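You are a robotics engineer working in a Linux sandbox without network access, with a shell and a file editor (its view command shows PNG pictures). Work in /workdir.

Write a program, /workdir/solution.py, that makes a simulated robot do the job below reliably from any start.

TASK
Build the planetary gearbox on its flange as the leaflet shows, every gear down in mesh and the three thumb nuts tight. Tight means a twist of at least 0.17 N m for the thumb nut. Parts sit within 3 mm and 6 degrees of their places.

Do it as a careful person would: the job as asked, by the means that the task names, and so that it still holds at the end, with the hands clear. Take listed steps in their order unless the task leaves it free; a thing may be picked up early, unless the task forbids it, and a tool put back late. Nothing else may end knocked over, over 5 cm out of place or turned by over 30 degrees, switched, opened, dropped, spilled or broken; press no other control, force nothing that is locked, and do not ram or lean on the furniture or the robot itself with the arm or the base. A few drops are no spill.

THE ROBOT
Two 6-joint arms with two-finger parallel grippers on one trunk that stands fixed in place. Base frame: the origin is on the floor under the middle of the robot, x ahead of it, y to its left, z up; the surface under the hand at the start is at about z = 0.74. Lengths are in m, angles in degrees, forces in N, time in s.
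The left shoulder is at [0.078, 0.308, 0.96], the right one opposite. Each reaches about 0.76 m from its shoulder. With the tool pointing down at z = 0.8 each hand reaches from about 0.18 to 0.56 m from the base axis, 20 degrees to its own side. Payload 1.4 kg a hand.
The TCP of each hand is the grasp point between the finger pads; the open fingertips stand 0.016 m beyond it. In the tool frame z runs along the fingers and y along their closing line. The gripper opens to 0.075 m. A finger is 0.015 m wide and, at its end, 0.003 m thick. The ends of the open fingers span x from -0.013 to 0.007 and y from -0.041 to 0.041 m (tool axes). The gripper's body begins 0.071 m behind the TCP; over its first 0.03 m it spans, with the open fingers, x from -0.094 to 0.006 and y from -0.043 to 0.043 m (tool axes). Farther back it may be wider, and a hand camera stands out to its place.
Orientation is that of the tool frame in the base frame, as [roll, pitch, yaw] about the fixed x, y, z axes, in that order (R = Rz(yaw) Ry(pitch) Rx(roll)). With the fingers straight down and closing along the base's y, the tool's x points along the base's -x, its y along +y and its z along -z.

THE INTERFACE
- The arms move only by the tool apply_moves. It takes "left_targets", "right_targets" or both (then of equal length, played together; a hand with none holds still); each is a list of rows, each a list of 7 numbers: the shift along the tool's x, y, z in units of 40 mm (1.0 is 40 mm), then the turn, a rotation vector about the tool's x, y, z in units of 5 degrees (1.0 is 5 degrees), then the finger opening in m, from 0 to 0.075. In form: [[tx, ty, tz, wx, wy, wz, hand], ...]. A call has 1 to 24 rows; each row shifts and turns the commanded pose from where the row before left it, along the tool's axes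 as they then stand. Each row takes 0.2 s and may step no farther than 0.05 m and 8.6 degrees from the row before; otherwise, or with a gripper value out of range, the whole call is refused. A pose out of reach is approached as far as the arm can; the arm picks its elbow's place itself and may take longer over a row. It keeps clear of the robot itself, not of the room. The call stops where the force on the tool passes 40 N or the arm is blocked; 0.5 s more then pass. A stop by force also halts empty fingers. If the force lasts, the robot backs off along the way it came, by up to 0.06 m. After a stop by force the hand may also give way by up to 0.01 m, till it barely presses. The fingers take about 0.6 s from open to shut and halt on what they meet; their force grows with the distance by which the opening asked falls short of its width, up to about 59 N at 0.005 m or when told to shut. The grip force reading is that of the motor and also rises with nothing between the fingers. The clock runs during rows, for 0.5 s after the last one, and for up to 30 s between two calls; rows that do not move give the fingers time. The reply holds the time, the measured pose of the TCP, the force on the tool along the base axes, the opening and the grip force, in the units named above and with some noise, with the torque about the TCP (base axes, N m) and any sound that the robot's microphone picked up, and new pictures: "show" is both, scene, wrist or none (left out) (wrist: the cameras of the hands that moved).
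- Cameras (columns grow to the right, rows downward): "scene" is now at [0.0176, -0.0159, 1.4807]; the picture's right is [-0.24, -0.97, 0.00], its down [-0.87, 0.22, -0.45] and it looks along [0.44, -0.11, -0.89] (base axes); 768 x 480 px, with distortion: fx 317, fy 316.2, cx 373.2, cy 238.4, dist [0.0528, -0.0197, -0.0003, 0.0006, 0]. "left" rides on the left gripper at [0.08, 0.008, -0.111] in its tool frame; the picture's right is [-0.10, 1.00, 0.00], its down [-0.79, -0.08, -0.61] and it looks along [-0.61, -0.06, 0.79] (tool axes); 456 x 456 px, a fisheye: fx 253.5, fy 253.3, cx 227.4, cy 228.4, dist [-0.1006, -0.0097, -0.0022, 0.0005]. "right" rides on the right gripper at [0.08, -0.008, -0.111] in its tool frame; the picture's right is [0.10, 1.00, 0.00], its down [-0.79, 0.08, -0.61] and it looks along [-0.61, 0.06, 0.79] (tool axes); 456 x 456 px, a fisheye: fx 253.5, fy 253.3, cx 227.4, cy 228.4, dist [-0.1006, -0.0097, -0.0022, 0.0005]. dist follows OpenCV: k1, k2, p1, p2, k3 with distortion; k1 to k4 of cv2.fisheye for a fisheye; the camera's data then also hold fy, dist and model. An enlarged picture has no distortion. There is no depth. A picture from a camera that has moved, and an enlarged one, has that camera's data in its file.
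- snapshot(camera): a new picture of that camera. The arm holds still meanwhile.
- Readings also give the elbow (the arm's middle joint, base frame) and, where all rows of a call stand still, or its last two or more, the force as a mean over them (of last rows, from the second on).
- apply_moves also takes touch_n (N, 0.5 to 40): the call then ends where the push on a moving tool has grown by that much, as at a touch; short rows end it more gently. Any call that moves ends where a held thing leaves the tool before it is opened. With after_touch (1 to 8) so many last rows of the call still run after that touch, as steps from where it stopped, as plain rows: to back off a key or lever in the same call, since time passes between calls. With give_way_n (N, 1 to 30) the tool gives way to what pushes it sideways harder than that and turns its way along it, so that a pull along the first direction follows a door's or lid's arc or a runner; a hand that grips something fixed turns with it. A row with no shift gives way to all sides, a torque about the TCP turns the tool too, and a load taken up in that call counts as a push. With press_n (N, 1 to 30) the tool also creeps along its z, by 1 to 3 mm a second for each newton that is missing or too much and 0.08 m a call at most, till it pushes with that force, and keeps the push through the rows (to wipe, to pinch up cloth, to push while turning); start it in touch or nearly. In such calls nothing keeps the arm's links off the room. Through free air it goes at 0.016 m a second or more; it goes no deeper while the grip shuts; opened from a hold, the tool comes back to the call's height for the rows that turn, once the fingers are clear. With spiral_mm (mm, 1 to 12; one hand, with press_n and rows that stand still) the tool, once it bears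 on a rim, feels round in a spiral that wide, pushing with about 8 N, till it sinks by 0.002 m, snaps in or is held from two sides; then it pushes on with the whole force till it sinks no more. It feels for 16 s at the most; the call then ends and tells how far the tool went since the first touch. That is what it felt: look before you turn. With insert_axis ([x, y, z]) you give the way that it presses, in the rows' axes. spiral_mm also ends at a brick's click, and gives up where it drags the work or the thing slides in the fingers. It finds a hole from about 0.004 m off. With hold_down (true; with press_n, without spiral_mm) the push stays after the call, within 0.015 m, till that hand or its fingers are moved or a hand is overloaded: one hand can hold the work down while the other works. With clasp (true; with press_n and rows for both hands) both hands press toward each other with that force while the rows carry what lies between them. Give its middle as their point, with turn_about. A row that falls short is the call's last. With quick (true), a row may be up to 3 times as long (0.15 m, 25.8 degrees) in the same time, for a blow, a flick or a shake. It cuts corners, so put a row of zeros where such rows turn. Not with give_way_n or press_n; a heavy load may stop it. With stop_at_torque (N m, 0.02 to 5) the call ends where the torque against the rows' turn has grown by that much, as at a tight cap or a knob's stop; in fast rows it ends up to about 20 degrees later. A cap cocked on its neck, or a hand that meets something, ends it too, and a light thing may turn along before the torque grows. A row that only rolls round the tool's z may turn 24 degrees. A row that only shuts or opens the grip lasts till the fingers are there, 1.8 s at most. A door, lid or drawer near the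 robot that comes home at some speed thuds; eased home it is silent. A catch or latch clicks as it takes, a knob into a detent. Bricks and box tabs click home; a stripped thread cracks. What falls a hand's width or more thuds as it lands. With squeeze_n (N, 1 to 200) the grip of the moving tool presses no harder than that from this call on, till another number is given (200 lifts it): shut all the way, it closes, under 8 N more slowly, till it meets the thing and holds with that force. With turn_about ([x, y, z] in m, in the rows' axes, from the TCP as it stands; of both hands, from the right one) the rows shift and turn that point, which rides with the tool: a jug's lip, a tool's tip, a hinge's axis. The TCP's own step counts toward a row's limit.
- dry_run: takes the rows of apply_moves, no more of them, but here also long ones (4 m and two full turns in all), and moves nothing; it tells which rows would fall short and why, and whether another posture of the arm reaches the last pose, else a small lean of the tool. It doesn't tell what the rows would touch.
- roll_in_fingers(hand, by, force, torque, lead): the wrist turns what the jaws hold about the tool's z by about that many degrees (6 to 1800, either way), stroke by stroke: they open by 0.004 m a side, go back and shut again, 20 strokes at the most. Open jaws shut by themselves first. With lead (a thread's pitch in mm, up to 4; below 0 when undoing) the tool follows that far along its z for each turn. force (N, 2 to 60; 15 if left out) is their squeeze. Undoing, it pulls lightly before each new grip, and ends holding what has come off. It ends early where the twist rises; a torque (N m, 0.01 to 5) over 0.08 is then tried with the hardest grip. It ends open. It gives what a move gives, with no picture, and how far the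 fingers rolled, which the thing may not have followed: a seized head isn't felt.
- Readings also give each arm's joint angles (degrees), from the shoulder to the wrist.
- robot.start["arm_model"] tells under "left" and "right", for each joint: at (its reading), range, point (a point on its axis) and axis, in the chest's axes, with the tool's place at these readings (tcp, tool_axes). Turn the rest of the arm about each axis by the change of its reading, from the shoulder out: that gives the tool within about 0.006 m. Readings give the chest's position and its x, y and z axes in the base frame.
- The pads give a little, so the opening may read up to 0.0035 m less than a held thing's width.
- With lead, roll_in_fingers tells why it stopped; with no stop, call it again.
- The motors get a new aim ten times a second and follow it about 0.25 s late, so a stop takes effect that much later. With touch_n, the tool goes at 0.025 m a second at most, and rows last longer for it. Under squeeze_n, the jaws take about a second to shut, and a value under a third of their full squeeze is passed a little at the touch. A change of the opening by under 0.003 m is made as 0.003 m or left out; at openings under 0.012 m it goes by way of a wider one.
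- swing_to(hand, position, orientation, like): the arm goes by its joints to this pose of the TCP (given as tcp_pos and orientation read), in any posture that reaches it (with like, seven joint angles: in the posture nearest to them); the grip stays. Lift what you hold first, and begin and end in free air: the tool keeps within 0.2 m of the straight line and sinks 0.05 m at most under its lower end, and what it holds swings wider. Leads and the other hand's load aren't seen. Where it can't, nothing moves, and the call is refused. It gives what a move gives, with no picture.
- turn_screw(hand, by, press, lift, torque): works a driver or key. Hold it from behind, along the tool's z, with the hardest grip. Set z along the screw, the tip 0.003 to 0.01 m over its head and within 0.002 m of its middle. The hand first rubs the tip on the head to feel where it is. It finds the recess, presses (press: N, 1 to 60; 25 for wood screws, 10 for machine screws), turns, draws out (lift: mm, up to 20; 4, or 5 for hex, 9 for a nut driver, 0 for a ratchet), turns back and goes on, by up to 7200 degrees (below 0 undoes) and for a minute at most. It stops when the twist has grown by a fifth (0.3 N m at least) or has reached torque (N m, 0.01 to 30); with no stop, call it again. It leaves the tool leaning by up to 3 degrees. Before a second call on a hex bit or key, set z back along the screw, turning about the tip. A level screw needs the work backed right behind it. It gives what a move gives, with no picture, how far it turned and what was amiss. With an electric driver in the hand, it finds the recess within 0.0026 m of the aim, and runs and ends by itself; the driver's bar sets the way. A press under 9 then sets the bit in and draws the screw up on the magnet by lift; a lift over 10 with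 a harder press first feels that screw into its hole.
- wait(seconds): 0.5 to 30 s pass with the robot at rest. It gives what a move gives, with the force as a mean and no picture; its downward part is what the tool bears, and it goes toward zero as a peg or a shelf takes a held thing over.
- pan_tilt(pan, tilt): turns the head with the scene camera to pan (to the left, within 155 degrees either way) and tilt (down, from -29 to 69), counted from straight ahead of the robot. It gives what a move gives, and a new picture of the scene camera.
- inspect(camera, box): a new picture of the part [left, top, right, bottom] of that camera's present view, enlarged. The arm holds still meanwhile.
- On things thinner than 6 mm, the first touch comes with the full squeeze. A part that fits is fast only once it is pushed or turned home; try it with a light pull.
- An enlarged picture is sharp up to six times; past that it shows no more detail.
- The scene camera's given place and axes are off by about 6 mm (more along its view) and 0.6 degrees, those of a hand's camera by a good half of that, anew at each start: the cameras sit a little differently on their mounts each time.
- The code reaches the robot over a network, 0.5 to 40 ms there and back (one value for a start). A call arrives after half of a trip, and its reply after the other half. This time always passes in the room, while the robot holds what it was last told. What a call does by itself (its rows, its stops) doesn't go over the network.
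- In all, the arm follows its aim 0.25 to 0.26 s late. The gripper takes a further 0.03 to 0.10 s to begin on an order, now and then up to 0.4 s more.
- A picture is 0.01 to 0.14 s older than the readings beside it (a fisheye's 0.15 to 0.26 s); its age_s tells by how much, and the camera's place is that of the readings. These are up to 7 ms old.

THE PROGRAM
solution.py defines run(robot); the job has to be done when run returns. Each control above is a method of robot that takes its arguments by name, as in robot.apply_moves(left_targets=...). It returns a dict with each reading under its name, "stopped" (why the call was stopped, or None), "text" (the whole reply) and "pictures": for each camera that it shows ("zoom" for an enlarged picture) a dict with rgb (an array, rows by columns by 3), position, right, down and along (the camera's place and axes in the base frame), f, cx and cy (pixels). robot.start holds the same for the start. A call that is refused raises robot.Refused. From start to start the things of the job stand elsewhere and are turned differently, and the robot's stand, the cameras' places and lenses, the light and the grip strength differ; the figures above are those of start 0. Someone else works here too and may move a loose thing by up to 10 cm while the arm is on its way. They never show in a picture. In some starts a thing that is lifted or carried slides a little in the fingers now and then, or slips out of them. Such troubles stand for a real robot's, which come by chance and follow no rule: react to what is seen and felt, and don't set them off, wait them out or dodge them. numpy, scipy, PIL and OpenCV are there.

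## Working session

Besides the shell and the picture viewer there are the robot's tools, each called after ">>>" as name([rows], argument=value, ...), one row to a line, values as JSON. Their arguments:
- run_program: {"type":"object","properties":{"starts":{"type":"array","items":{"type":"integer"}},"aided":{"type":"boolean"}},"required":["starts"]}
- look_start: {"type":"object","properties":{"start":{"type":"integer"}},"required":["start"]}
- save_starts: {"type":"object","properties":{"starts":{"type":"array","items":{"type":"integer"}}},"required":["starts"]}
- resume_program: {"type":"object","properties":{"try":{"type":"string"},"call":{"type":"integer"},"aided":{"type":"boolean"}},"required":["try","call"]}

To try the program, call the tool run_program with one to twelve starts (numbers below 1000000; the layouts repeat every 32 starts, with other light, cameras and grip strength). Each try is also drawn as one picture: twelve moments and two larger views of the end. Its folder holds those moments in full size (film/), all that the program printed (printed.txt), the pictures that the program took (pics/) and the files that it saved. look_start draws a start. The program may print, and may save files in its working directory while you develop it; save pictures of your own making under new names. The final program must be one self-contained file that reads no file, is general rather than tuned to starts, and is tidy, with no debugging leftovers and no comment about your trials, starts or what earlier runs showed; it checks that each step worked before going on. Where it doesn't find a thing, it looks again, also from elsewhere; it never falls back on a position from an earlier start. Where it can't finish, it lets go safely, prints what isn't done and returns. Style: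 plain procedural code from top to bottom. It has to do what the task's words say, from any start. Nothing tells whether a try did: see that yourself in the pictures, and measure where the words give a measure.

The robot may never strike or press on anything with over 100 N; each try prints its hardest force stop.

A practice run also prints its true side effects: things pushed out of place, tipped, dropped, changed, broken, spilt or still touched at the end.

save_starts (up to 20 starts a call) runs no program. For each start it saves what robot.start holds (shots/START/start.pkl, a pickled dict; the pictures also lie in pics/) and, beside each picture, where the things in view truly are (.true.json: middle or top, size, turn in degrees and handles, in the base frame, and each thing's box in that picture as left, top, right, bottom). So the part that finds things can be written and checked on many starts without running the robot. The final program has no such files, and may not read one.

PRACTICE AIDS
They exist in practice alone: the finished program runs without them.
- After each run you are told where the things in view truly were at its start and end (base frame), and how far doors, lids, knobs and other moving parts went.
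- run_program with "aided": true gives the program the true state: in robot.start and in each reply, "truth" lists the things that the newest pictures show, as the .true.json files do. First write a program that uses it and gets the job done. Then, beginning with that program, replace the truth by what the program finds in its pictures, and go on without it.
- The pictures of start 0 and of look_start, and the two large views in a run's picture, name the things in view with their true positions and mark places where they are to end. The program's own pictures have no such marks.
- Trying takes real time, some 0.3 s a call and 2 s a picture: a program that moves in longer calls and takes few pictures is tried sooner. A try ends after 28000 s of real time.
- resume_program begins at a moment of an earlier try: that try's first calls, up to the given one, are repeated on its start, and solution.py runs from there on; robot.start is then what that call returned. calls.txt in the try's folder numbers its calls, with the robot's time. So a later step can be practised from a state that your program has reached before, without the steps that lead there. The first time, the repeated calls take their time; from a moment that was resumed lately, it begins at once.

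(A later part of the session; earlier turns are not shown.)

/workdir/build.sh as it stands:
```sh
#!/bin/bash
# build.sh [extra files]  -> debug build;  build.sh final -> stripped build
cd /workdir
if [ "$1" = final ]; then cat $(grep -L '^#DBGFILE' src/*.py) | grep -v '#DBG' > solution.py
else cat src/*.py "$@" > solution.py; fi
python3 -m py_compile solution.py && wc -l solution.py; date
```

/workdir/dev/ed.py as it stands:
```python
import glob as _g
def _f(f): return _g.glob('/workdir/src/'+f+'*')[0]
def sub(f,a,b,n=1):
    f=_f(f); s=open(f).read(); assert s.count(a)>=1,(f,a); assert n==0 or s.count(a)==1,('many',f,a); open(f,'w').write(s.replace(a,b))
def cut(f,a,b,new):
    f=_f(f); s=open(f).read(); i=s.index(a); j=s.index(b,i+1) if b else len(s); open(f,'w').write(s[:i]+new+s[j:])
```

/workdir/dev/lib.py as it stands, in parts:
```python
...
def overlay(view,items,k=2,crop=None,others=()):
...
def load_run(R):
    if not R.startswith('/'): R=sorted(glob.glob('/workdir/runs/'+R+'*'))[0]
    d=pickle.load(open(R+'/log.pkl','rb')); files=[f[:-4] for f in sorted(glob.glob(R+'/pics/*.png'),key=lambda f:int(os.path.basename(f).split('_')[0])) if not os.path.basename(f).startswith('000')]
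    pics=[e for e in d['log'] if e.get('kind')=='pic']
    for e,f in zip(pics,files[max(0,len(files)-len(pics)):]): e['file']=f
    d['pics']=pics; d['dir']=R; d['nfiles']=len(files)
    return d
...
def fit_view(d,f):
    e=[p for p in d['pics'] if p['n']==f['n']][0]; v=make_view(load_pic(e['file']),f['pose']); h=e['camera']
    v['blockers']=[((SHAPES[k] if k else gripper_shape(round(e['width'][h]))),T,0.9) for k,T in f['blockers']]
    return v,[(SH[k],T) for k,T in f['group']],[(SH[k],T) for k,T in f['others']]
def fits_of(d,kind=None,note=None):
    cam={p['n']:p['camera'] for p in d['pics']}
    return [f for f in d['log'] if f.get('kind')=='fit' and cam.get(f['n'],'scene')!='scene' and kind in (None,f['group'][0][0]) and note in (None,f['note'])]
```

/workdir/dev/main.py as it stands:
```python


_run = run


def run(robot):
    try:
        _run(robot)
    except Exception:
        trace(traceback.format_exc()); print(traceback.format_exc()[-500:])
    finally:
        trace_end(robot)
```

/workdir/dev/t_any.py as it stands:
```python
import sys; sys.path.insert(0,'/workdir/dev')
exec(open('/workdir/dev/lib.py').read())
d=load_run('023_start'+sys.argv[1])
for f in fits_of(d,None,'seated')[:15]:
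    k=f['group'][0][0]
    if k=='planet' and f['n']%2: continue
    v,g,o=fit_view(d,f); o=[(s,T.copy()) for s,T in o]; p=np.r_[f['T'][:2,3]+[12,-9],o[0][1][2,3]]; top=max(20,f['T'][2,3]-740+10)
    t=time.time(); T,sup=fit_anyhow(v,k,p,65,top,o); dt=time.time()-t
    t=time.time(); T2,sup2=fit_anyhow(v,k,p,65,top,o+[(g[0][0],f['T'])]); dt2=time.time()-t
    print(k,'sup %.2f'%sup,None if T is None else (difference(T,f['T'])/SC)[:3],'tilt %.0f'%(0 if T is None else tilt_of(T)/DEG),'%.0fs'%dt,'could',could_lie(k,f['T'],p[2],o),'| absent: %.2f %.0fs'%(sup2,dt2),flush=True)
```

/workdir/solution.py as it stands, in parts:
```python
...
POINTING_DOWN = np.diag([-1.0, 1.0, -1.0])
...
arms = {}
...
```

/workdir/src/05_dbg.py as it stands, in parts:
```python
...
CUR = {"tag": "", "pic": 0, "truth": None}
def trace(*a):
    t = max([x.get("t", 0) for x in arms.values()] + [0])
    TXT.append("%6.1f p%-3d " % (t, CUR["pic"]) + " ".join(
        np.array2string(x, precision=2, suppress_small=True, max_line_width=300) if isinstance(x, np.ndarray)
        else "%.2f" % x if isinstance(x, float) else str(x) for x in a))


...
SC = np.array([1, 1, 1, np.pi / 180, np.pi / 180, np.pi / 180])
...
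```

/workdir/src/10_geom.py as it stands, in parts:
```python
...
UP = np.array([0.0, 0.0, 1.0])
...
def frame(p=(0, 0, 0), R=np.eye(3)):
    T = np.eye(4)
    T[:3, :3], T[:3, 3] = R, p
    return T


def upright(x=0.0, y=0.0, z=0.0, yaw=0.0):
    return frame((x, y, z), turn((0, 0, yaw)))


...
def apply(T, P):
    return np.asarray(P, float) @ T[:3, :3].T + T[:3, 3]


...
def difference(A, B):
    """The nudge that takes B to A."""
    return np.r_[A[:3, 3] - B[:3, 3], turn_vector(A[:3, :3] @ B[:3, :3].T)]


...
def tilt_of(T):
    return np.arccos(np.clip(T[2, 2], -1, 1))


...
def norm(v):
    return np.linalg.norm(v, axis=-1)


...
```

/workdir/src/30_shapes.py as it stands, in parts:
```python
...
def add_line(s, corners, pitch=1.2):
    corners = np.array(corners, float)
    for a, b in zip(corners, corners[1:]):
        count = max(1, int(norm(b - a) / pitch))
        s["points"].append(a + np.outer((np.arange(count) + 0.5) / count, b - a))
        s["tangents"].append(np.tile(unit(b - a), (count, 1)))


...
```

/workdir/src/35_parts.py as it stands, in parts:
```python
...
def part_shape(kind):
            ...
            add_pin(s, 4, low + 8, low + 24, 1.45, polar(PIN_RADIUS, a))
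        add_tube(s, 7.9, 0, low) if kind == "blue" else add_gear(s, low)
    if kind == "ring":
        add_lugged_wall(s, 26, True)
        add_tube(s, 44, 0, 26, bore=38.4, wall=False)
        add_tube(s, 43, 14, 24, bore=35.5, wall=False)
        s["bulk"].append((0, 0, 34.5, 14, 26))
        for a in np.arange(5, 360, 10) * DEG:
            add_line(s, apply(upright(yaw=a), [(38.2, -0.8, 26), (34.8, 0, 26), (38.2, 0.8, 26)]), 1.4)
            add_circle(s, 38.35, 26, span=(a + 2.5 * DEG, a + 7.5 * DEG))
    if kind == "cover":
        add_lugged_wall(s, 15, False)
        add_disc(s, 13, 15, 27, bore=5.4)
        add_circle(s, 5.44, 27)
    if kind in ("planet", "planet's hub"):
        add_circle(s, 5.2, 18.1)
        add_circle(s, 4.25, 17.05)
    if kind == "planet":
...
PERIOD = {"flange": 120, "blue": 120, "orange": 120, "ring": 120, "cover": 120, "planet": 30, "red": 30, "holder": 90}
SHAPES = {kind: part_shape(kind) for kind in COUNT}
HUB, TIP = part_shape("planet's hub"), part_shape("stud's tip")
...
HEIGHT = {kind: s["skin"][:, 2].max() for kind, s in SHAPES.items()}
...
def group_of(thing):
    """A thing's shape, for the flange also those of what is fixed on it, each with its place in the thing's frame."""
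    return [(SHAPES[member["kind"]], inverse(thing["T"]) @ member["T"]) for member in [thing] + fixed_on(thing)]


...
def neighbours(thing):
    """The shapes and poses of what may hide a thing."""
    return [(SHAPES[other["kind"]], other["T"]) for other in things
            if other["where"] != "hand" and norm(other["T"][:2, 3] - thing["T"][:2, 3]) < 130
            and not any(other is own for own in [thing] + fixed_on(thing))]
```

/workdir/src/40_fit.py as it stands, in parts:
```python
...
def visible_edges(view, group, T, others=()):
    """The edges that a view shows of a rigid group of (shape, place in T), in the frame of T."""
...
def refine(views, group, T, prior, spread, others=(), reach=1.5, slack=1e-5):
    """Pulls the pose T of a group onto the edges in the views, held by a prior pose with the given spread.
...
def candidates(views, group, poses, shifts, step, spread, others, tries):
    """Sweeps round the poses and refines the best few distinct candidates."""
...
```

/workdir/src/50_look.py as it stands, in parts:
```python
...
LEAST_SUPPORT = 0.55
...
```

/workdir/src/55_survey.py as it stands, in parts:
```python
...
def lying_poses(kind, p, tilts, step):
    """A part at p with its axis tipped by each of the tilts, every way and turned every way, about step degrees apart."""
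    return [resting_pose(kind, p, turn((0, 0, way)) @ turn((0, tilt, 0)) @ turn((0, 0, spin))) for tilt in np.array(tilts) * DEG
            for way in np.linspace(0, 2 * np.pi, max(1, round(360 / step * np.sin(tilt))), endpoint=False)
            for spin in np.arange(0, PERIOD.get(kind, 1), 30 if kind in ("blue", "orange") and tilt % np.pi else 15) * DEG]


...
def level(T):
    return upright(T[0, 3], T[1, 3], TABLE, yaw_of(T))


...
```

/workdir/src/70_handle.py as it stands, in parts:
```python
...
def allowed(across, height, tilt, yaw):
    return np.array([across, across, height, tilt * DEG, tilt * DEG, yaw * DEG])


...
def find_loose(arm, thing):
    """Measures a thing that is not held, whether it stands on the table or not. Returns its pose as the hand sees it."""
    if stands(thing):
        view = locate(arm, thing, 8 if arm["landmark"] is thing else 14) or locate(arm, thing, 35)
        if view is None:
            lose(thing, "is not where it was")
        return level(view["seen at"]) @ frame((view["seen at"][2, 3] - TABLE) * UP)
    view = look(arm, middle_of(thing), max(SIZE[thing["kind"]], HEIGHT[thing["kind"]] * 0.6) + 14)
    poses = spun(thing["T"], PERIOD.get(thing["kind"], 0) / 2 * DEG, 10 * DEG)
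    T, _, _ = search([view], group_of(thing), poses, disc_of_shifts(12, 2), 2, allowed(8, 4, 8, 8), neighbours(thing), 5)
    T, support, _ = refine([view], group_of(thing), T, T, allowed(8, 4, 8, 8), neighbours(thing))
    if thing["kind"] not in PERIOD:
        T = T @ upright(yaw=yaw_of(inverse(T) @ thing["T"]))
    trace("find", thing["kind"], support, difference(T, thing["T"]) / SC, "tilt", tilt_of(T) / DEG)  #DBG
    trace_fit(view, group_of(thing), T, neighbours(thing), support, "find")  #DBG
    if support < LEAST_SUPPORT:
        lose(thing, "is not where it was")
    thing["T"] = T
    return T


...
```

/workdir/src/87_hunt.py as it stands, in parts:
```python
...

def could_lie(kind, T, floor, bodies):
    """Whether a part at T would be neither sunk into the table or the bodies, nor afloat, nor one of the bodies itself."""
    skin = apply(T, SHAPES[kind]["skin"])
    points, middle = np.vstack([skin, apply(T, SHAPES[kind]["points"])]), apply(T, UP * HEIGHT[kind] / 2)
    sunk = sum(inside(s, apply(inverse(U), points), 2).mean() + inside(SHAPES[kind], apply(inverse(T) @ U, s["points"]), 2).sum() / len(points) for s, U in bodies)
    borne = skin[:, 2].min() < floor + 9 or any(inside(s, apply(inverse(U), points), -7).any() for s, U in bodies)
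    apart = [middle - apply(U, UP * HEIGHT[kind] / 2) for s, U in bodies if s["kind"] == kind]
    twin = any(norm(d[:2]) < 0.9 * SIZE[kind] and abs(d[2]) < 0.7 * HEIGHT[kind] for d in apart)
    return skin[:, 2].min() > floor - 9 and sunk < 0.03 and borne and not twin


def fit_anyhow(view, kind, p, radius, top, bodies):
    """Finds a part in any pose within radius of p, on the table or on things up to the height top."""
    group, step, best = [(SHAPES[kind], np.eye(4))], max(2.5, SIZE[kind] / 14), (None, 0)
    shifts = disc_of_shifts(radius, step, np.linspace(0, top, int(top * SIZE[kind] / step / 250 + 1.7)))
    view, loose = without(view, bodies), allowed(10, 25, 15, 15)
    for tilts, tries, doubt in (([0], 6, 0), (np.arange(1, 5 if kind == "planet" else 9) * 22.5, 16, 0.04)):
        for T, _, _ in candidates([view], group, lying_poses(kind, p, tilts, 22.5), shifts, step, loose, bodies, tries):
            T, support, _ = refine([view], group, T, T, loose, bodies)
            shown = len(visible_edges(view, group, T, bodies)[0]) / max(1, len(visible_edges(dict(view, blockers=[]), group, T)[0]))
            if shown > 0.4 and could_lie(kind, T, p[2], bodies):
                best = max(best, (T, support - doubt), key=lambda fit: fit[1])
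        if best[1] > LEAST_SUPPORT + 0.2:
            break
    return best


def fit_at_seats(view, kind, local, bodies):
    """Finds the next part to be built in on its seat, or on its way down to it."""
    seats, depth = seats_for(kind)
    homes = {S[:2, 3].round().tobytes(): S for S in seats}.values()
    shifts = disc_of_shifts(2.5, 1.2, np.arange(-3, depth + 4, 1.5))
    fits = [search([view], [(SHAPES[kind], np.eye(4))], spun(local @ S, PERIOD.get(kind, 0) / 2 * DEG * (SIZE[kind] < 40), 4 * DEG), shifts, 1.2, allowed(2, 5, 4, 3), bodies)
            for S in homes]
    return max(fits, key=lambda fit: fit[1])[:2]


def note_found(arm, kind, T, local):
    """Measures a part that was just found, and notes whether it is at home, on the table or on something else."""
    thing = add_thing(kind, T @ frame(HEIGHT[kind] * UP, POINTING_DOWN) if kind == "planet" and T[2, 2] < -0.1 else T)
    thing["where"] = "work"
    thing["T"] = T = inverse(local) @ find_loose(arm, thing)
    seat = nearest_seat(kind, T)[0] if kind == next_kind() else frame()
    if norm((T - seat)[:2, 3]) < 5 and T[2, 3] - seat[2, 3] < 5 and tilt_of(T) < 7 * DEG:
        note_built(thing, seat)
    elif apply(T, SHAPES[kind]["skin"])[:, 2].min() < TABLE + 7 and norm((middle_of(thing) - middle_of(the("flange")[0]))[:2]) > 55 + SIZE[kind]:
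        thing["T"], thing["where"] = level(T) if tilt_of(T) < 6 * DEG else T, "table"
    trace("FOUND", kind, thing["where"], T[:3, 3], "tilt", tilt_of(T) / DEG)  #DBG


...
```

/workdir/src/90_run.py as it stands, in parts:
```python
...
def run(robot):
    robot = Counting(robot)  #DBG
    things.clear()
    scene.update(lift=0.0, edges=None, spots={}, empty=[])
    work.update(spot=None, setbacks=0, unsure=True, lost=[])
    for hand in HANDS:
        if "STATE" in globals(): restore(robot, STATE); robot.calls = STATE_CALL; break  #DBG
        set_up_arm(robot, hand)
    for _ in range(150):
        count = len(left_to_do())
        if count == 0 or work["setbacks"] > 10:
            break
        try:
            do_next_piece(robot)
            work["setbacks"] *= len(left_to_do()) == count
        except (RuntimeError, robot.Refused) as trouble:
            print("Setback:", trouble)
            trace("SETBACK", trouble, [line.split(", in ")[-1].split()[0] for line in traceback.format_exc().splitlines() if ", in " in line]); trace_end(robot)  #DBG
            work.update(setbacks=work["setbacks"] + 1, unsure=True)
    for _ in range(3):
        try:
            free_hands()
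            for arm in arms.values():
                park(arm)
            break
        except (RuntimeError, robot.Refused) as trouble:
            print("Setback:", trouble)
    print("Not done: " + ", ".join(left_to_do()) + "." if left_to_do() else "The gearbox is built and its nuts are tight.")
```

```bash
cd /workdir && cat > /tmp/e.py <<'EOF'
exec(open('/workdir/dev/ed.py').read())
sub('35','''            add_line(s, apply(upright(yaw=a), [(38.2, -0.8, 26), (34.8, 0, 26), (38.2, 0.8, 26)]), 1.4)
''','''            for z in (13.9, 26):
                add_line(s, apply(upright(yaw=a), [(38.2, -0.8, z), (34.8, 0, z), (38.2, 0.8, z)]), 1.4)
''')
cut('87','    for tilts, tries, doubt in','def fit_at_seats','''    for tilts, tries in (([0], 6), (np.arange(1, 5 if kind == "planet" else 9) * 22.5, 16)):
        starts = [T for T, _, _ in candidates([view], group, lying_poses(kind, p, tilts, 22.5), shifts, step, loose, bodies, tries)]
        for T in starts + [turned_over(kind, T) for T in starts if T[2, 2] < -0.7]:
            T, support, _ = refine([view], group, T, T, loose, bodies)
            shown = len(visible_edges(view, group, T, bodies)[0]) / max(1, len(visible_edges(dict(view, blockers=[]), group, T)[0]))
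            if shown > 0.4 and could_lie(kind, T, p[2], bodies):
                best = max(best, (T, support - 0.07 * tilt_of(T) / np.pi), key=lambda fit: fit[1])
        if best[1] > LEAST_SUPPORT + 0.2:
            break
    return best


''')
sub('87','''def could_lie''','''def turned_over(kind, T):
    return T @ frame(HEIGHT[kind] * UP, np.diag([1, -1, -1]))


def could_lie''')
sub('87','''T @ frame(HEIGHT[kind] * UP, POINTING_DOWN) if kind''','''turned_over(kind, T) if kind''')
EOF
python3 /tmp/e.py && sed -i "s/^    if k=='planet' and f\['n'\]%2: continue/    if k!='ring': continue/" dev/t_any.py && (timeout 550 python3 dev/t_any.py 0 > /tmp/a0.txt 2>&1 &) ; timeout 550 python3 dev/t_any.py 7 > /tmp/a7.txt 2>&1; sleep 20; cat /tmp/a0.txt /tmp/a7.txt; cat dev/t_sup.py
```

```text
ring sup 0.57 [ 0.02 -0.    0.  ] tilt 0 21s could True | absent: 0.00 19s
ring sup 0.84 [ 0.01 -0.02  0.02] tilt 0 1s could True | absent: 0.00 17s
ring sup 0.77 [-0.08  0.06  0.1 ] tilt 0 1s could True | absent: 0.00 20s
import sys; sys.path.insert(0,'/workdir/dev')
exec(open('/workdir/dev/lib.py').read())
rng=np.random.default_rng(0); res={}
for s in map(int,sys.argv[1:]):
    d=load_run('023_start%d'%s); p={e['n']:e for e in d['pics']}
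    for f in fits_of(d):
        k=f['group'][0][0]
        if f['note'] not in ('','hold','seated') or len(f['group'])>1 and k!='flange' or rng.random()>(0.08 if k=='flange' else 0.25 if k=='planet' else 0.5): continue
        if k in('blue','orange') and f['note']=='' and f['T'][2,3]>743 and tilt_of(f['T'])<.1: continue
        tr=[norm(np.array(t['centre'][:2])*1000-f['T'][:2,3]) for t in p[f['n']]['truth'] or [] if KEY.get(t['name'])==k]
        v,g,o=fit_view(d,f)
        T,sup,_=search([v],g,spun(f['T'],4*DEG,4*DEG),disc_of_shifts(3,1.5),1.5,allowed(3,3,1.5,5),o,2)
        true=f['support']>0.33 and tr and min(tr)<25
        res.setdefault((k,f['note'],bool(true)),[]).append((sup,s,f['n']))
        if f['note']=='' and true:
            U=shifted(f['T'],polar(SIZE[k]*.6+12,rng.random()*6.3))
            res.setdefault((k,'off',False),[]).append((search([v],g,spun(U,8*DEG,4*DEG),disc_of_shifts(6,1.5),1.5,allowed(3,3,1,5),o,3)[1],s,f['n']))
pickle.dump(res,open('/tmp/sup_%s.pkl'%sys.argv[1],'wb'))
```

```bash
cd /workdir && cat > /tmp/e.py <<'EOF'
exec(open('/workdir/dev/ed.py').read())
sub('35','''            for z in (13.9, 26):
                add_line(s, apply(upright(yaw=a), [(38.2, -0.8, z), (34.8, 0, z), (38.2, 0.8, z)]), 1.4)
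''','''            add_line(s, apply(upright(yaw=a), [(38.2, -0.8, 26), (34.8, 0, 26), (38.2, 0.8, 26)]), 1.4)
            add_line(s, apply(upright(yaw=a), [(38.2, -0.8, 14), (34.8, 0, 14), (38.2, 0.8, 14)]), 3.0)
''')
EOF
python3 /tmp/e.py; cat > /tmp/t.py <<'EOF'
import sys; sys.path.insert(0,'/workdir/dev')
exec(open('/workdir/dev/lib.py').read())
d=load_run('023_start0')
f=[f for f in fits_of(d,'ring','seated')][0]
v,g,o=fit_view(d,f); print(f['support'],f['n'])
T,s,_=refine([v],g,f['T'],f['T'],allowed(10,25,15,15),o); print(s)
T2,s,_=refine([v],g,turned_over('ring',f['T']),turned_over('ring',f['T']),allowed(10,25,15,15),o); print(s)
p=np.r_[f['T'][:2,3]+[12,-9],o[0][1][2,3]]
T3,sup=fit_anyhow(v,'ring',p,65,30,o); print(sup,difference(T3,T)/SC)
cv2.imwrite('/tmp/p.png',np.hstack([overlay(v,[(g,T)],2,600,o),overlay(v,[(g,T3)],2,600,o)]))
EOF
python3 /tmp/t.py
```

```text
0.9061116226023943 79
0.9049833785798092
0.8636083651385781
0.904109364954193 [  -0.     -0.      0.      0.18    0.26 -120.  ]
```

View /tmp/p.png

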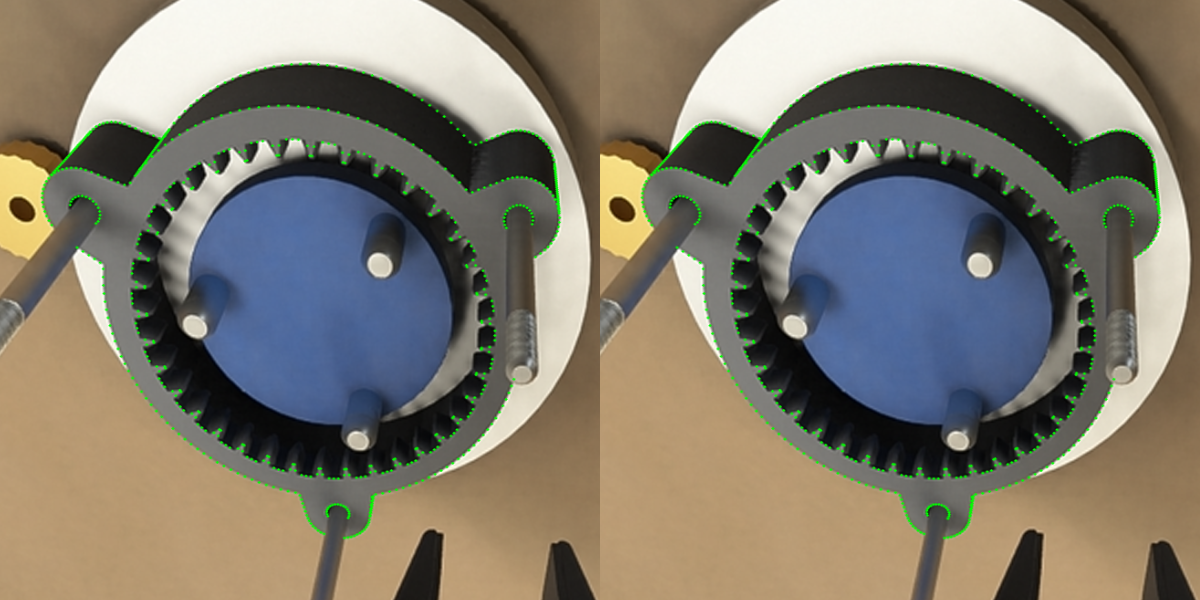

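```bash
cd /workdir && cat > /tmp/e.py <<'EOF'
exec(open('/workdir/dev/ed.py').read())
sub('87','''[turned_over(kind, T) for T in starts if T[2, 2] < -0.7]''','''[turned_over(kind, T) for T in starts if abs(T[2, 2]) > 0.7 and kind in TWO_FACED]''')
sub('35','''SHAPES = {kind''','''# The parts that look much the same upside down, but must not go in so.
TWO_FACED = ("ring", "bush", "nut")
SHAPES = {kind''')
sub('70','''        return level(view["seen at"]) @ frame(''','''        if thing["kind"] in TWO_FACED: trace("FACE", thing["kind"], [refine([view], group_of(thing), U, U, allowed(3, 3, 2, 5), neighbours(thing))[1] for U in (view["seen at"], turned_over(thing["kind"], view["seen at"]))], [t["tilt"] for t in CUR["truth"] or [] if norm(np.array(t["centre"][:2]) * 1000 - thing["T"][:2, 3]) < 25])  #DBG
        return level(view["seen at"]) @ frame(''')
sub('90','''        except (RuntimeError, robot.Refused) as trouble:
            print("Setback:", trouble)
            trace''','''        except (RuntimeError, ValueError, robot.Refused) as trouble:
            print("Setback:", trouble)
            trace''')
EOF
python3 /tmp/e.py; cat >> dev/slip.py <<'EOF'


_piece = do_next_piece
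TIME_LIMIT = 4200


def do_next_piece(robot):
    if max(a["t"] for a in arms.values()) > TIME_LIMIT:
        raise KeyError("time limit")
    try:
        _piece(robot)
    except (RuntimeError, robot.Refused):
        raise
    except Exception:
        trace("BUG Error", traceback.format_exc())
        raise RuntimeError("bug")


print = lambda *a: trace("PRINT", *a)
EOF
printf '\nTIME_LIMIT = 520\nSLIP["chance"] = 0.7\n' > /tmp/x.py; ./build.sh dev/slip.py /tmp/x.py dev/main.py
```

```text
2482 solution.py
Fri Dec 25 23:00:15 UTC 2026
```

>>> run_program(starts=[32,34,36,39], aided=true)

```text
start 32: the program ran to its end; ended at 534 s after 413 calls; force stops 0; side effects: gear holder was pushed out of place; picture: runs/024_start32/film.png
truly, at the start (base frame, m): gearbox flange middle [0.568, 0.018, 0.791], turned 42.0 degrees; bronze bush middle [0.371, 0.133, 0.749], turned 156.0 degrees; blue output carrier middle [0.392, 0.291, 0.763], turned 165.0 degrees; orange sun carrier middle [0.419, -0.301, 0.76], turned -49.0 degrees; ring gear middle [0.518, 0.217, 0.753], turned 28.0 degrees; planet gear middle [0.633, 0.167, 0.749], turned -30.0 degrees; planet gear middle [0.373, 0.395, 0.749], turned -77.0 degrees; planet gear middle [0.6, 0.414, 0.749], turned -66.0 degrees; ring gear middle [0.585, -0.223, 0.753], turned -112.0 degrees; planet gear middle [0.561, -0.12, 0.749], turned -46.0 degrees; planet gear middle [0.309, 0.054, 0.749], turned -70.0 degrees; planet gear middle [0.358, -0.211, 0.749], turned 151.0 degrees; red sun gear middle [0.533, -0.344, 0.764], turned 177.0 degrees; gearbox cover middle [0.401, -0.042, 0.753], turned -98.0 degrees; thumb nut middle [0.406, -0.138, 0.746], turned -30.0 degrees; thumb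 nut middle [0.355, -0.392, 0.746], turned -120.0 degrees
truly, at the end (base frame, m): gearbox flange middle [0.383, -0.097, 0.791], turned -50.0 degrees; bronze bush middle [0.383, -0.097, 0.759], turned 107.0 degrees; blue output carrier middle [0.485, 0.224, 0.766], turned -55.0 degrees; orange sun carrier middle [0.419, -0.301, 0.76], turned -49.0 degrees; ring gear middle [0.545, 0.219, 0.753], turned 47.0 degrees; planet gear middle [0.633, 0.167, 0.749], turned -30.0 degrees; planet gear middle [0.373, 0.395, 0.749], turned -77.0 degrees; planet gear middle [0.6, 0.414, 0.749], turned -66.0 degrees; ring gear middle [0.585, -0.223, 0.753], turned -112.0 degrees; planet gear middle [0.561, -0.12, 0.749], turned -46.0 degrees; planet gear middle [0.309, 0.054, 0.749], turned -70.0 degrees; planet gear middle [0.358, -0.211, 0.749], turned 151.0 degrees; red sun gear middle [0.533, -0.344, 0.764], turned 177.0 degrees; gearbox cover middle [0.43, -0.484, 0.753], turned -161.0 degrees; thumb nut middle [0.471, -0.23, 0.746], turned 46.0 degrees; thumb nut middle [0.355, -0.392, 0.746], turned -120.0 degrees

start 34: the program ran to its end; ended at 673 s after 478 calls; force stops 0; side effects: none; picture: runs/024_start34/film.png
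truly, at the start (base frame, m): gearbox flange middle [0.507, 0.029, 0.791], turned -85.0 degrees; bronze bush middle [0.401, 0.35, 0.749], turned 41.0 degrees; blue output carrier middle [0.33, 0.176, 0.761], turned 154.0 degrees; orange sun carrier middle [0.435, -0.159, 0.76], turned -179.0 degrees; ring gear middle [0.528, 0.18, 0.753], turned -152.0 degrees; planet gear middle [0.544, 0.413, 0.749], turned 21.0 degrees; planet gear middle [0.528, 0.296, 0.749], turned -2.0 degrees; planet gear middle [0.435, 0.45, 0.749], turned -122.0 degrees; ring gear middle [0.545, -0.134, 0.753], turned 18.0 degrees; planet gear middle [0.648, -0.202, 0.749], turned -134.0 degrees; planet gear middle [0.297, -0.165, 0.749], turned 50.0 degrees; planet gear middle [0.35, -0.03, 0.749], turned -60.0 degrees; red sun gear middle [0.42, -0.085, 0.764], turned 160.0 degrees; gearbox cover middle [0.316, 0.07, 0.753], turned -82.0 degrees; thumb nut middle [0.464, -0.35, 0.746], turned 91.0 degrees; thumb nut middle [0.485, -0.3, 0.746], turned 100.0 degrees
truly, at the end (base frame, m): gearbox flange middle [0.344, 0.066, 0.791], turned -3.0 degrees; bronze bush middle [0.344, 0.066, 0.759], turned -3.0 degrees; blue output carrier middle [0.344, 0.067, 0.769], turned -10.0 degrees; orange sun carrier middle [0.435, -0.159, 0.76], turned -179.0 degrees; ring gear middle [0.35, 0.063, 0.773], turned -123.0 degrees; planet gear middle [0.544, 0.413, 0.749], turned 21.0 degrees; planet gear middle [0.528, 0.296, 0.749], turned -2.0 degrees; planet gear middle [0.435, 0.45, 0.749], turned -122.0 degrees; ring gear middle [0.545, -0.134, 0.753], turned 18.0 degrees; planet gear middle [0.648, -0.202, 0.749], turned -134.0 degrees; planet gear middle [0.297, -0.165, 0.749], turned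 50.0 degrees; planet gear middle [0.35, -0.03, 0.749], turned -60.0 degrees; red sun gear middle [0.42, -0.085, 0.764], turned 160.0 degrees; gearbox cover middle [0.348, -0.407, 0.753], turned -172.0 degrees; thumb nut middle [0.464, -0.35, 0.746], turned 91.0 degrees; thumb nut middle [0.485, -0.3, 0.746], turned 100.0 degrees

start 36: the program ran to its end; ended at 534 s after 413 calls; force stops 0; side effects: none; picture: runs/024_start36/film.png
truly, at the start (base frame, m): gearbox flange middle [0.474, 0.05, 0.791], turned -90.0 degrees; bronze bush middle [0.319, 0.181, 0.749], turned 111.0 degrees; blue output carrier middle [0.405, 0.417, 0.763], turned 163.0 degrees; orange sun carrier middle [0.498, -0.269, 0.76], turned 116.0 degrees; ring gear middle [0.455, 0.199, 0.753], turned 166.0 degrees; planet gear middle [0.403, 0.308, 0.749], turned -143.0 degrees; planet gear middle [0.571, 0.293, 0.749], turned -94.0 degrees; planet gear middle [0.616, 0.111, 0.749], turned -50.0 degrees; ring gear middle [0.541, -0.099, 0.753], turned 127.0 degrees; planet gear middle [0.368, -0.327, 0.749], turned 131.0 degrees; planet gear middle [0.34, -0.086, 0.749], turned -141.0 degrees; planet gear middle [0.391, -0.167, 0.749], turned 152.0 degrees; red sun gear middle [0.353, -0.268, 0.764], turned -170.0 degrees; gearbox cover middle [0.307, 0.025, 0.753], turned -88.0 degrees; thumb nut middle [0.535, -0.367, 0.746], turned -164.0 degrees; thumb nut middle [0.649, -0.256, 0.746], turned -118.0 degrees
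truly, at the end (base frame, m): gearbox flange middle [0.336, 0.076, 0.791], turned 5.0 degrees; bronze bush middle [0.4, 0.154, 0.749], turned 156.0 degrees; blue output carrier middle [0.405, 0.417, 0.763], turned 163.0 degrees; orange sun carrier middle [0.498, -0.269, 0.76], turned 116.0 degrees; ring gear middle [0.478, 0.223, 0.753], turned 166.0 degrees; planet gear middle [0.403, 0.308, 0.749], turned -143.0 degrees; planet gear middle [0.571, 0.293, 0.749], turned -94.0 degrees; planet gear middle [0.616, 0.111, 0.749], turned -50.0 degrees; ring gear middle [0.541, -0.099, 0.753], turned 127.0 degrees; planet gear middle [0.368, -0.327, 0.749], turned 131.0 degrees; planet gear middle [0.34, -0.086, 0.749], turned -141.0 degrees; planet gear middle [0.391, -0.167, 0.749], turned 152.0 degrees; red sun gear middle [0.353, -0.268, 0.764], turned -170.0 degrees; gearbox cover middle [0.332, -0.436, 0.753], turned -178.0 degrees; thumb nut middle [0.535, -0.367, 0.746], turned -164.0 degrees; thumb nut middle [0.649, -0.256, 0.746], turned -118.0 degrees

start 39: the program ran to its end; ended at 535 s after 442 calls; force stops 0; side effects: gear flange on the floor; gear bush on the floor; picture: runs/024_start39/film.png
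truly, at the start (base frame, m): gearbox flange middle [0.57, -0.131, 0.791], turned -19.0 degrees; bronze bush middle [0.535, 0.257, 0.749], turned -174.0 degrees; blue output carrier middle [0.617, 0.08, 0.763], turned -159.0 degrees; orange sun carrier middle [0.341, 0.01, 0.76], turned 4.0 degrees; ring gear middle [0.508, 0.043, 0.753], turned 174.0 degrees; planet gear middle [0.482, 0.198, 0.749], turned 89.0 degrees; planet gear middle [0.343, 0.302, 0.749], turned 126.0 degrees; planet gear middle [0.516, 0.145, 0.749], turned -34.0 degrees; ring gear middle [0.482, -0.307, 0.753], turned 86.0 degrees; planet gear middle [0.373, -0.35, 0.749], turned -152.0 degrees; planet gear middle [0.5, -0.533, 0.749], turned 111.0 degrees; planet gear middle [0.478, -0.401, 0.749], turned 16.0 degrees; red sun gear middle [0.585, -0.376, 0.764], turned 100.0 degrees; gearbox cover middle [0.406, -0.12, 0.753], turned -139.0 degrees; thumb nut middle [0.466, -0.465, 0.746], turned 7.0 degrees; thumb nut middle [0.377, -0.26, 0.746], turned -132.0 degrees
truly, at the end (base frame, m): gearbox flange middle [0.165, 0.533, 0.051], turned -152.0 degrees; bronze bush middle [0.165, 0.533, 0.019], turned -17.0 degrees; blue output carrier middle [0.617, 0.08, 0.763], turned -159.0 degrees; orange sun carrier middle [0.339, 0.019, 0.76], turned -2.0 degrees; ring gear middle [0.508, 0.043, 0.753], turned 174.0 degrees; planet gear middle [0.482, 0.198, 0.749], turned 89.0 degrees; planet gear middle [0.343, 0.302, 0.749], turned 126.0 degrees; planet gear middle [0.516, 0.145, 0.749], turned -34.0 degrees; ring gear middle [0.482, -0.307, 0.753], turned 86.0 degrees; planet gear middle [0.373, -0.35, 0.749], turned -152.0 degrees; planet gear middle [0.5, -0.533, 0.749], turned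 111.0 degrees; planet gear middle [0.478, -0.401, 0.749], turned 16.0 degrees; red sun gear middle [0.585, -0.376, 0.764], turned 100.0 degrees; gearbox cover middle [0.371, -0.515, 0.753], turned 161.0 degrees; thumb nut middle [0.466, -0.465, 0.746], turned 7.0 degrees; thumb nut middle [0.377, -0.26, 0.746], turned -132.0 degrees
```

```bash
cd /workdir; for s in 39 32; do echo == $s; grep -E 'BUILD|SHIFT|FIT|SEATED|stuck [2-9]|SPOT|DRAW|SCREW|SETBACK|SURVEY|HUNT|FOUND|Error|SLIPPED|FACE|STOP' runs/024_start$s/log.txt | grep -v 'held thing left' | cut -c1-200; done
```

```text
== 39
  20.2 p7   SURVEY True missing {} lying []
 116.4 p23  SPOT [ 370. -100.  740.]
 121.0 p24  SHIFT cover right [ 402.82 -116.49] to [ 372. -516.] lean 0.00 tilt 0.00 to 0.00
 148.1 p27     lower left 10.78 stuck 2 [-0.65  0.38 -0.03  0.18  0.1 ] F [-0.32  0.85  6.29]
 153.7 p28  DRAW right [ 571.18 -132.67] to [ 370. -100.] lean 10.00
 225.2 p36  FACE bush [0.9011996276123723, 0.4018161454048221] [0]
 225.2 p36  BUILD 0 bush left [538.11 256.99] lean 0.00 twist -104.34
 234.7 p37  FACE bush [0.9029371068750723, 0.5444807315821866] [0]
 244.4 p37  SLIPPED bush [531.8 263.7 790.1] w 0.00
 248.8 p37  SETBACK the bush slipped out of the fingers ['run', 'do_next_piece', 'do_next_piece', 'build_next', 'take', 'check_hold', 'check_grip', 'lose']
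 258.7 p38  HUNT bush [535.37 256.73] top 20 sup 0.88 [543.53 257.23 740.45] tilt 0.48
 258.7 p39  FOUND bush table [543.45 257.21 740.61] tilt 0.37
 265.0 p46  SURVEY True missing {} lying []
 279.1 p47  FACE bush [0.882941980697497, 0.4141411526567968] [0]
 279.1 p47  BUILD 0 bush left [543.71 255.8 ] lean 0.00 twist -104.14
 282.9 p48  FACE bush [0.9062260306170621, 0.5067536917044103] [0]
 304.9 p53  SLIPPED bush [383.4 -82.4 792.7] w 0.00
 309.6 p53  SETBACK the hand could not get down to the work ['run', 'do_next_piece', 'do_next_piece', 'build_next', 'fit_in', 'line_up']
 335.2 p55  SETBACK the flange is not where it was ['run', 'do_next_piece', 'do_next_piece', 'find_again', 'hunt', 'see_work']
 346.0 p76  SURVEY False missing {'bush': 1, 'blue': 1, 'orange': 1, 'ring': 2, 'planet': 6, 'red': 1, 'cover': 1, 'nut': 3, 'holder': 1} lying []
 359.5 p76  STOP/SOUND left None [('heard', 'thud')]
 360.4 p77  HUNT bush [544.66 255.4 ] top 20 sup 0.18 [536.16 258.22 750.56] tilt 48.11
 375.0 p79  SETBACK the flange is not where it was ['run', 'do_next_piece', 'do_next_piece', 'find_again', 'hunt', 'see_work']
 385.6 p100 SURVEY False missing {'bush': 1, 'blue': 1, 'orange': 1, 'ring': 2, 'planet': 6, 'red': 1, 'cover': 1, 'nut': 3, 'holder': 1} lying []
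 399.8 p101 HUNT bush [544.66 255.4 ] top 20 sup 0.16 [530.82 248.09 749.74] tilt 48.40
 414.0 p103 SETBACK the flange is not where it was ['run', 'do_next_piece', 'do_next_piece', 'find_again', 'hunt', 'see_work']
 424.6 p124 SURVEY False missing {'bush': 1, 'blue': 1, 'orange': 1, 'ring': 2, 'planet': 6, 'red': 1, 'cover': 1, 'nut': 3, 'holder': 1} lying []
 439.1 p125 HUNT bush [544.66 255.4 ] top 20 sup 0.17 [540.55 270.99 746.87] tilt 47.34
 454.6 p127 SETBACK the flange is not where it was ['run', 'do_next_piece', 'do_next_piece', 'find_again', 'hunt', 'see_work']
 465.2 p148 SURVEY False missing {'bush': 1, 'blue': 1, 'orange': 1, 'ring': 2, 'planet': 6, 'red': 1, 'cover': 1, 'nut': 3, 'holder': 1} lying []
 479.8 p149 HUNT bush [544.66 255.4 ] top 20 sup 0.15 [534.14 268.13 753.29] tilt 48.00
 495.6 p151 SETBACK the flange is not where it was ['run', 'do_next_piece', 'do_next_piece', 'find_again', 'hunt', 'see_work']
 506.3 p172 SURVEY False missing {'bush': 1, 'blue': 1, 'orange': 1, 'ring': 2, 'planet': 6, 'red': 1, 'cover': 1, 'nut': 3, 'holder': 1} lying []
 520.7 p173 HUNT bush [544.66 255.4 ] top 20 sup 0.16 [540.88 269.09 745.6 ] tilt 48.96
 535.1 p175 SETBACK the flange is not where it was ['run', 'do_next_piece', 'do_next_piece', 'find_again', 'hunt', 'see_work']
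    raise KeyError("time limit")
KeyError: 'time limit'
    raise KeyError("time limit")
KeyError: 'time limit'
== 32
  20.9 p7   SURVEY True missing {} lying []
 113.2 p23  SPOT [370. -90. 740.]
 117.7 p24  SHIFT cover right [392.52 -34.28] to [ 428. -460.] lean 0.00 tilt 0.00 to 0.00
 139.9 p27  SLIPPED cover [ 426.9 -464.8  775.5] w 25.00
 144.0 p27  SETBACK the hand was stopped on its way down ['run', 'do_next_piece', 'do_next_piece', 'prepare_work_spot', 'shift_thing', 'put_down', 'lower']
 160.6 p29     lower left 10.24 stuck 2 [-0.31 -0.5  -0.14 -0.06 -0.03] F [ 0.42 -0.34  5.75]
 171.2 p37  SURVEY True missing {} lying []
 182.4 p38  FACE nut [0.7537633898329715, 0.39474619061730964] [0]
 182.4 p38  SHIFT nut right [ 405.03 -130.26] to [ 442. -194.] lean 0.00 tilt 0.00 to 0.00
 186.0 p39  FACE nut [0.7775977411921132, 0.4197462938943765] [0]
 201.3 p41  SLIPPED nut [ 439.9 -202.   760.7] w 22.70
 206.4 p41  SETBACK the hand was stopped on its way down ['run', 'do_next_piece', 'do_next_piece', 'prepare_work_spot', 'shift_thing', 'put_down', 'lower']
 224.8 p43     lower left 11.50 stuck 2 [ 0.85  0.91 -0.04 -0.28  0.13] F [2.76 0.72 6.21]
 230.3 p44  FACE nut [0.7549116198831576, 0.4522181608154121] [0]
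 237.6 p51  SURVEY True missing {} lying []
 237.6 p51  DRAW right [565.99  26.14] to [370. -90.] lean 36.00
 313.9 p60  FACE nut [0.6598782681623325, 0.3732057651480913] [0]
 313.9 p60  SHIFT nut right [ 442.97 -192.95] to [ 470. -222.] lean 0.00 tilt 0.00 to 0.00
 317.8 p61  FACE nut [0.6963385136250615, 0.48641768082773407] [0]
 343.4 p63     lower left 10.25 stuck 2 [-1.09 -0.61 -0.04  0.24 -0.01] F [-7.61 -2.    4.45]
 349.0 p64  FACE nut [0.7598948570498236, 0.45148967932115897] [0]
 349.0 p64  DRAW left [ 408.03 -118.69] to [370. -90.] lean 20.00
 399.4 p68  FACE bush [0.8895671838813987, 0.509657701677128] [0]
 404.5 p69  FACE bush [0.9199090992217573, 0.4886105165581895] [0]
 404.5 p69  SHIFT bush left [369.7  139.97] to [344.  16.] lean 10.00 tilt 0.00 to 0.00
 410.0 p70  FACE bush [0.8668774020999109, 0.5559724124015746] [0]
 424.2 p72  SLIPPED bush [343.6  10.5 782.1] w 0.00
 428.6 p72  SETBACK the bush slipped out of the fingers ['run', 'do_next_piece', 'do_next_piece', 'build_next', 'shift_thing', 'put_down', 'lower', 'check_grip', 'lose']
 438.2 p74  HUNT bush [343.49  16.54] top 20 sup 0.91 [341.91  20.55 736.63] tilt 2.21
 438.2 p75  FOUND bush table [341.83  21.1  737.23] tilt 0.44
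 447.4 p82  SURVEY True missing {} lying []
 460.6 p83  FACE bush [0.8932788529882595, 0.4784858970208661] [0]
 460.6 p83  BUILD 0 bush right [339.92  22.57] lean 0.00 twist 3.37
 464.9 p84  FACE bush [0.9520830708651628, 0.5495376113743862] [0]
 482.7 p87  SLIPPED bush [ 375.8 -100.6  793.8] w 0.00
 488.8 p87  SETBACK the hand could not get down to the work ['run', 'do_next_piece', 'do_next_piece', 'build_next', 'fit_in', 'line_up']
 497.4 p90  HUNT bush [376.1  -89.29] top 20 sup 0.87 [381.77 -89.61 749.33] tilt 0.86
 497.4 p91  FOUND bush stack [381.7  -89.84 750.19] tilt 1.01
 504.8 p98  SURVEY True missing {} lying []
 514.1 p99  BUILD 1 blue left [390.28 299.21] lean 0.00 twist 95.45
 527.3 p101 SLIPPED blue [420.7 108.2 917.7] w 0.00
 533.8 p101 SETBACK the arm was stopped on its way ['run', 'do_next_piece', 'do_next_piece', 'build_next', 'fit_in', 'travel']
    raise KeyError("time limit")
KeyError: 'time limit'
    raise KeyError("time limit")
KeyError: 'time limit'
```

View /workdir/runs/024_start39/film.png

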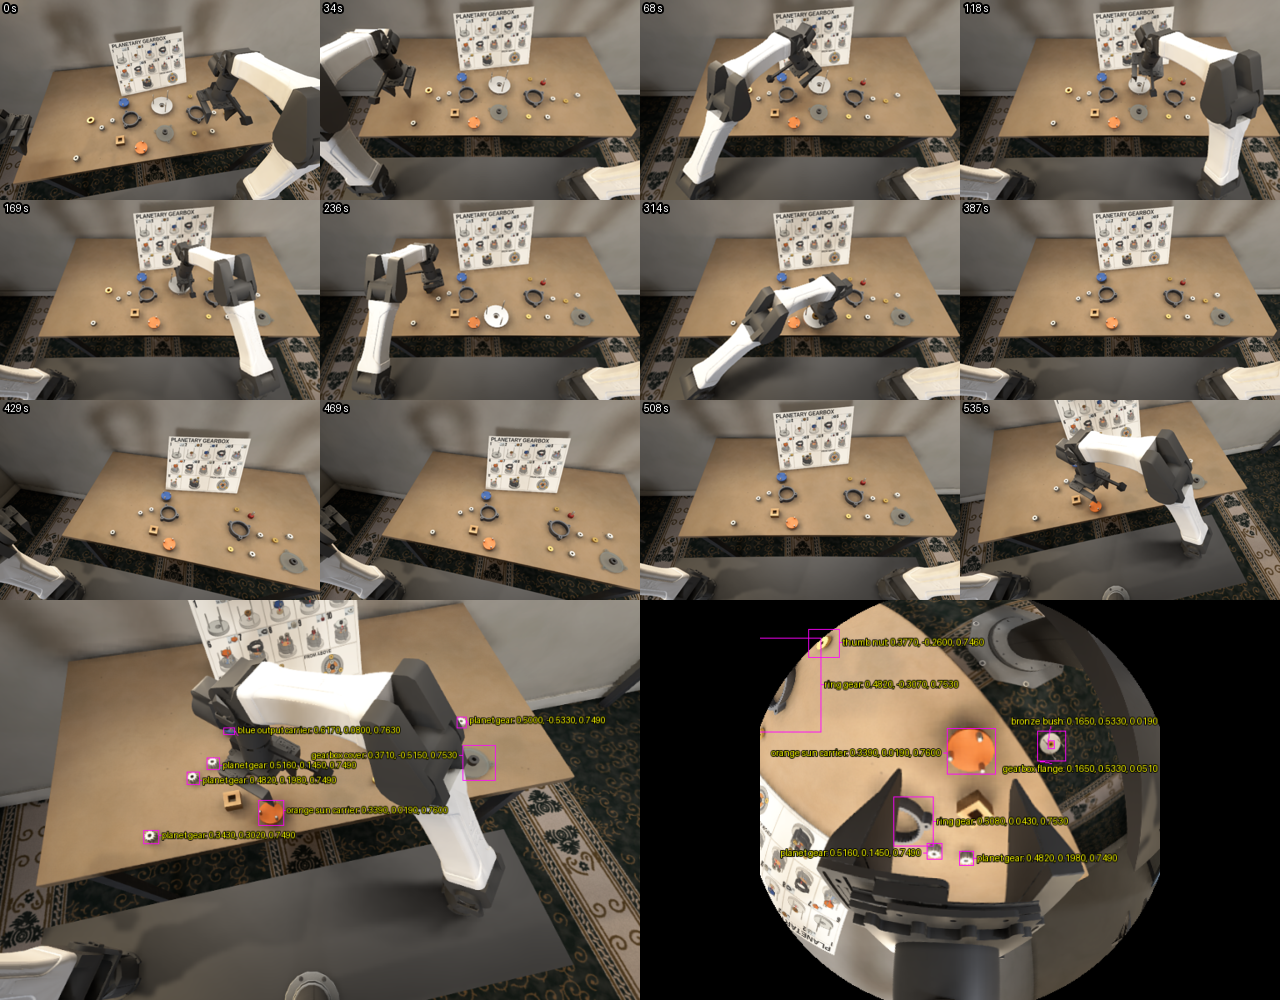

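```bash
cd /workdir && cat > /tmp/t.py <<'EOF'
import sys; sys.path.insert(0,'/workdir/dev')
exec(open('/workdir/dev/lib.py').read())
d=load_run('024_start39')
for e in d['log']:
    if e.get('kind')=='move' and 300<e['t']<362: print(e['hand'],e['t'],'w %.1f'%e['width'],e['grip'],e['force'],e['stopped'])
d=load_run('024_start32'); last=None
t=0
for e in d['log']:
    if e.get('kind')=='move': t=e['t']
    if e.get('kind')=='pic':
        for x in e['truth'] or []:
            if 'holder' in x['name'] and (last is None or norm(np.array(x['centre'])-last)>0.002): last=np.array(x['centre']); print(t,e['n'],x)
EOF
python3 /tmp/t.py | cut -c1-200
```

```text
left 303.9 w 37.0 0.0 [-8.52 10.65 -0.68] None
left 304.9 w 37.0 0.0 [-3.9  5.8 -1.8] None
left 308.9 w 0.0 0.0 [-6.47  9.27  0.96] the held thing left the tool
left 313.0 w 0.0 0.0 [-9.85 13.07 -6.84] None
left 314.1 w 0.0 0.0 [-5.   6.5 -4.4] None
left 320.5 w 0.0 0.0 [ 9.5 -0.3 -4.2] None
left 325.8 w 0.0 0.0 [ 4.   5.2 -4.3] None
left 327.2 w 0.0 0.0 [ 3.95  5.92 -4.08] None
left 328.1 w 0.0 0.0 [ 0.7 -0.4 -3.3] None
right 334.3 w 75.0 75.0 [-8.94 -5.69 -2.3 ] None
right 335.2 w 75.0 75.0 [-1.1 -0.4 -1.1] None
right 338.0 w 75.0 75.0 [-5.45 -3.37 -1.9 ] None
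right 338.9 w 75.0 75.0 [-5.4 -3.7 -1.4] None
right 345.1 w 75.0 75.0 [ 3.07 -4.39  1.64] None
right 346.0 w 75.0 75.0 [ 0.5  1.1 -0.3] None
left 359.5 w 75.0 75.0 [-11.48   0.67  -2.34] None
left 360.4 w 75.0 75.0 [-5.8  0.3 -2. ] None
```

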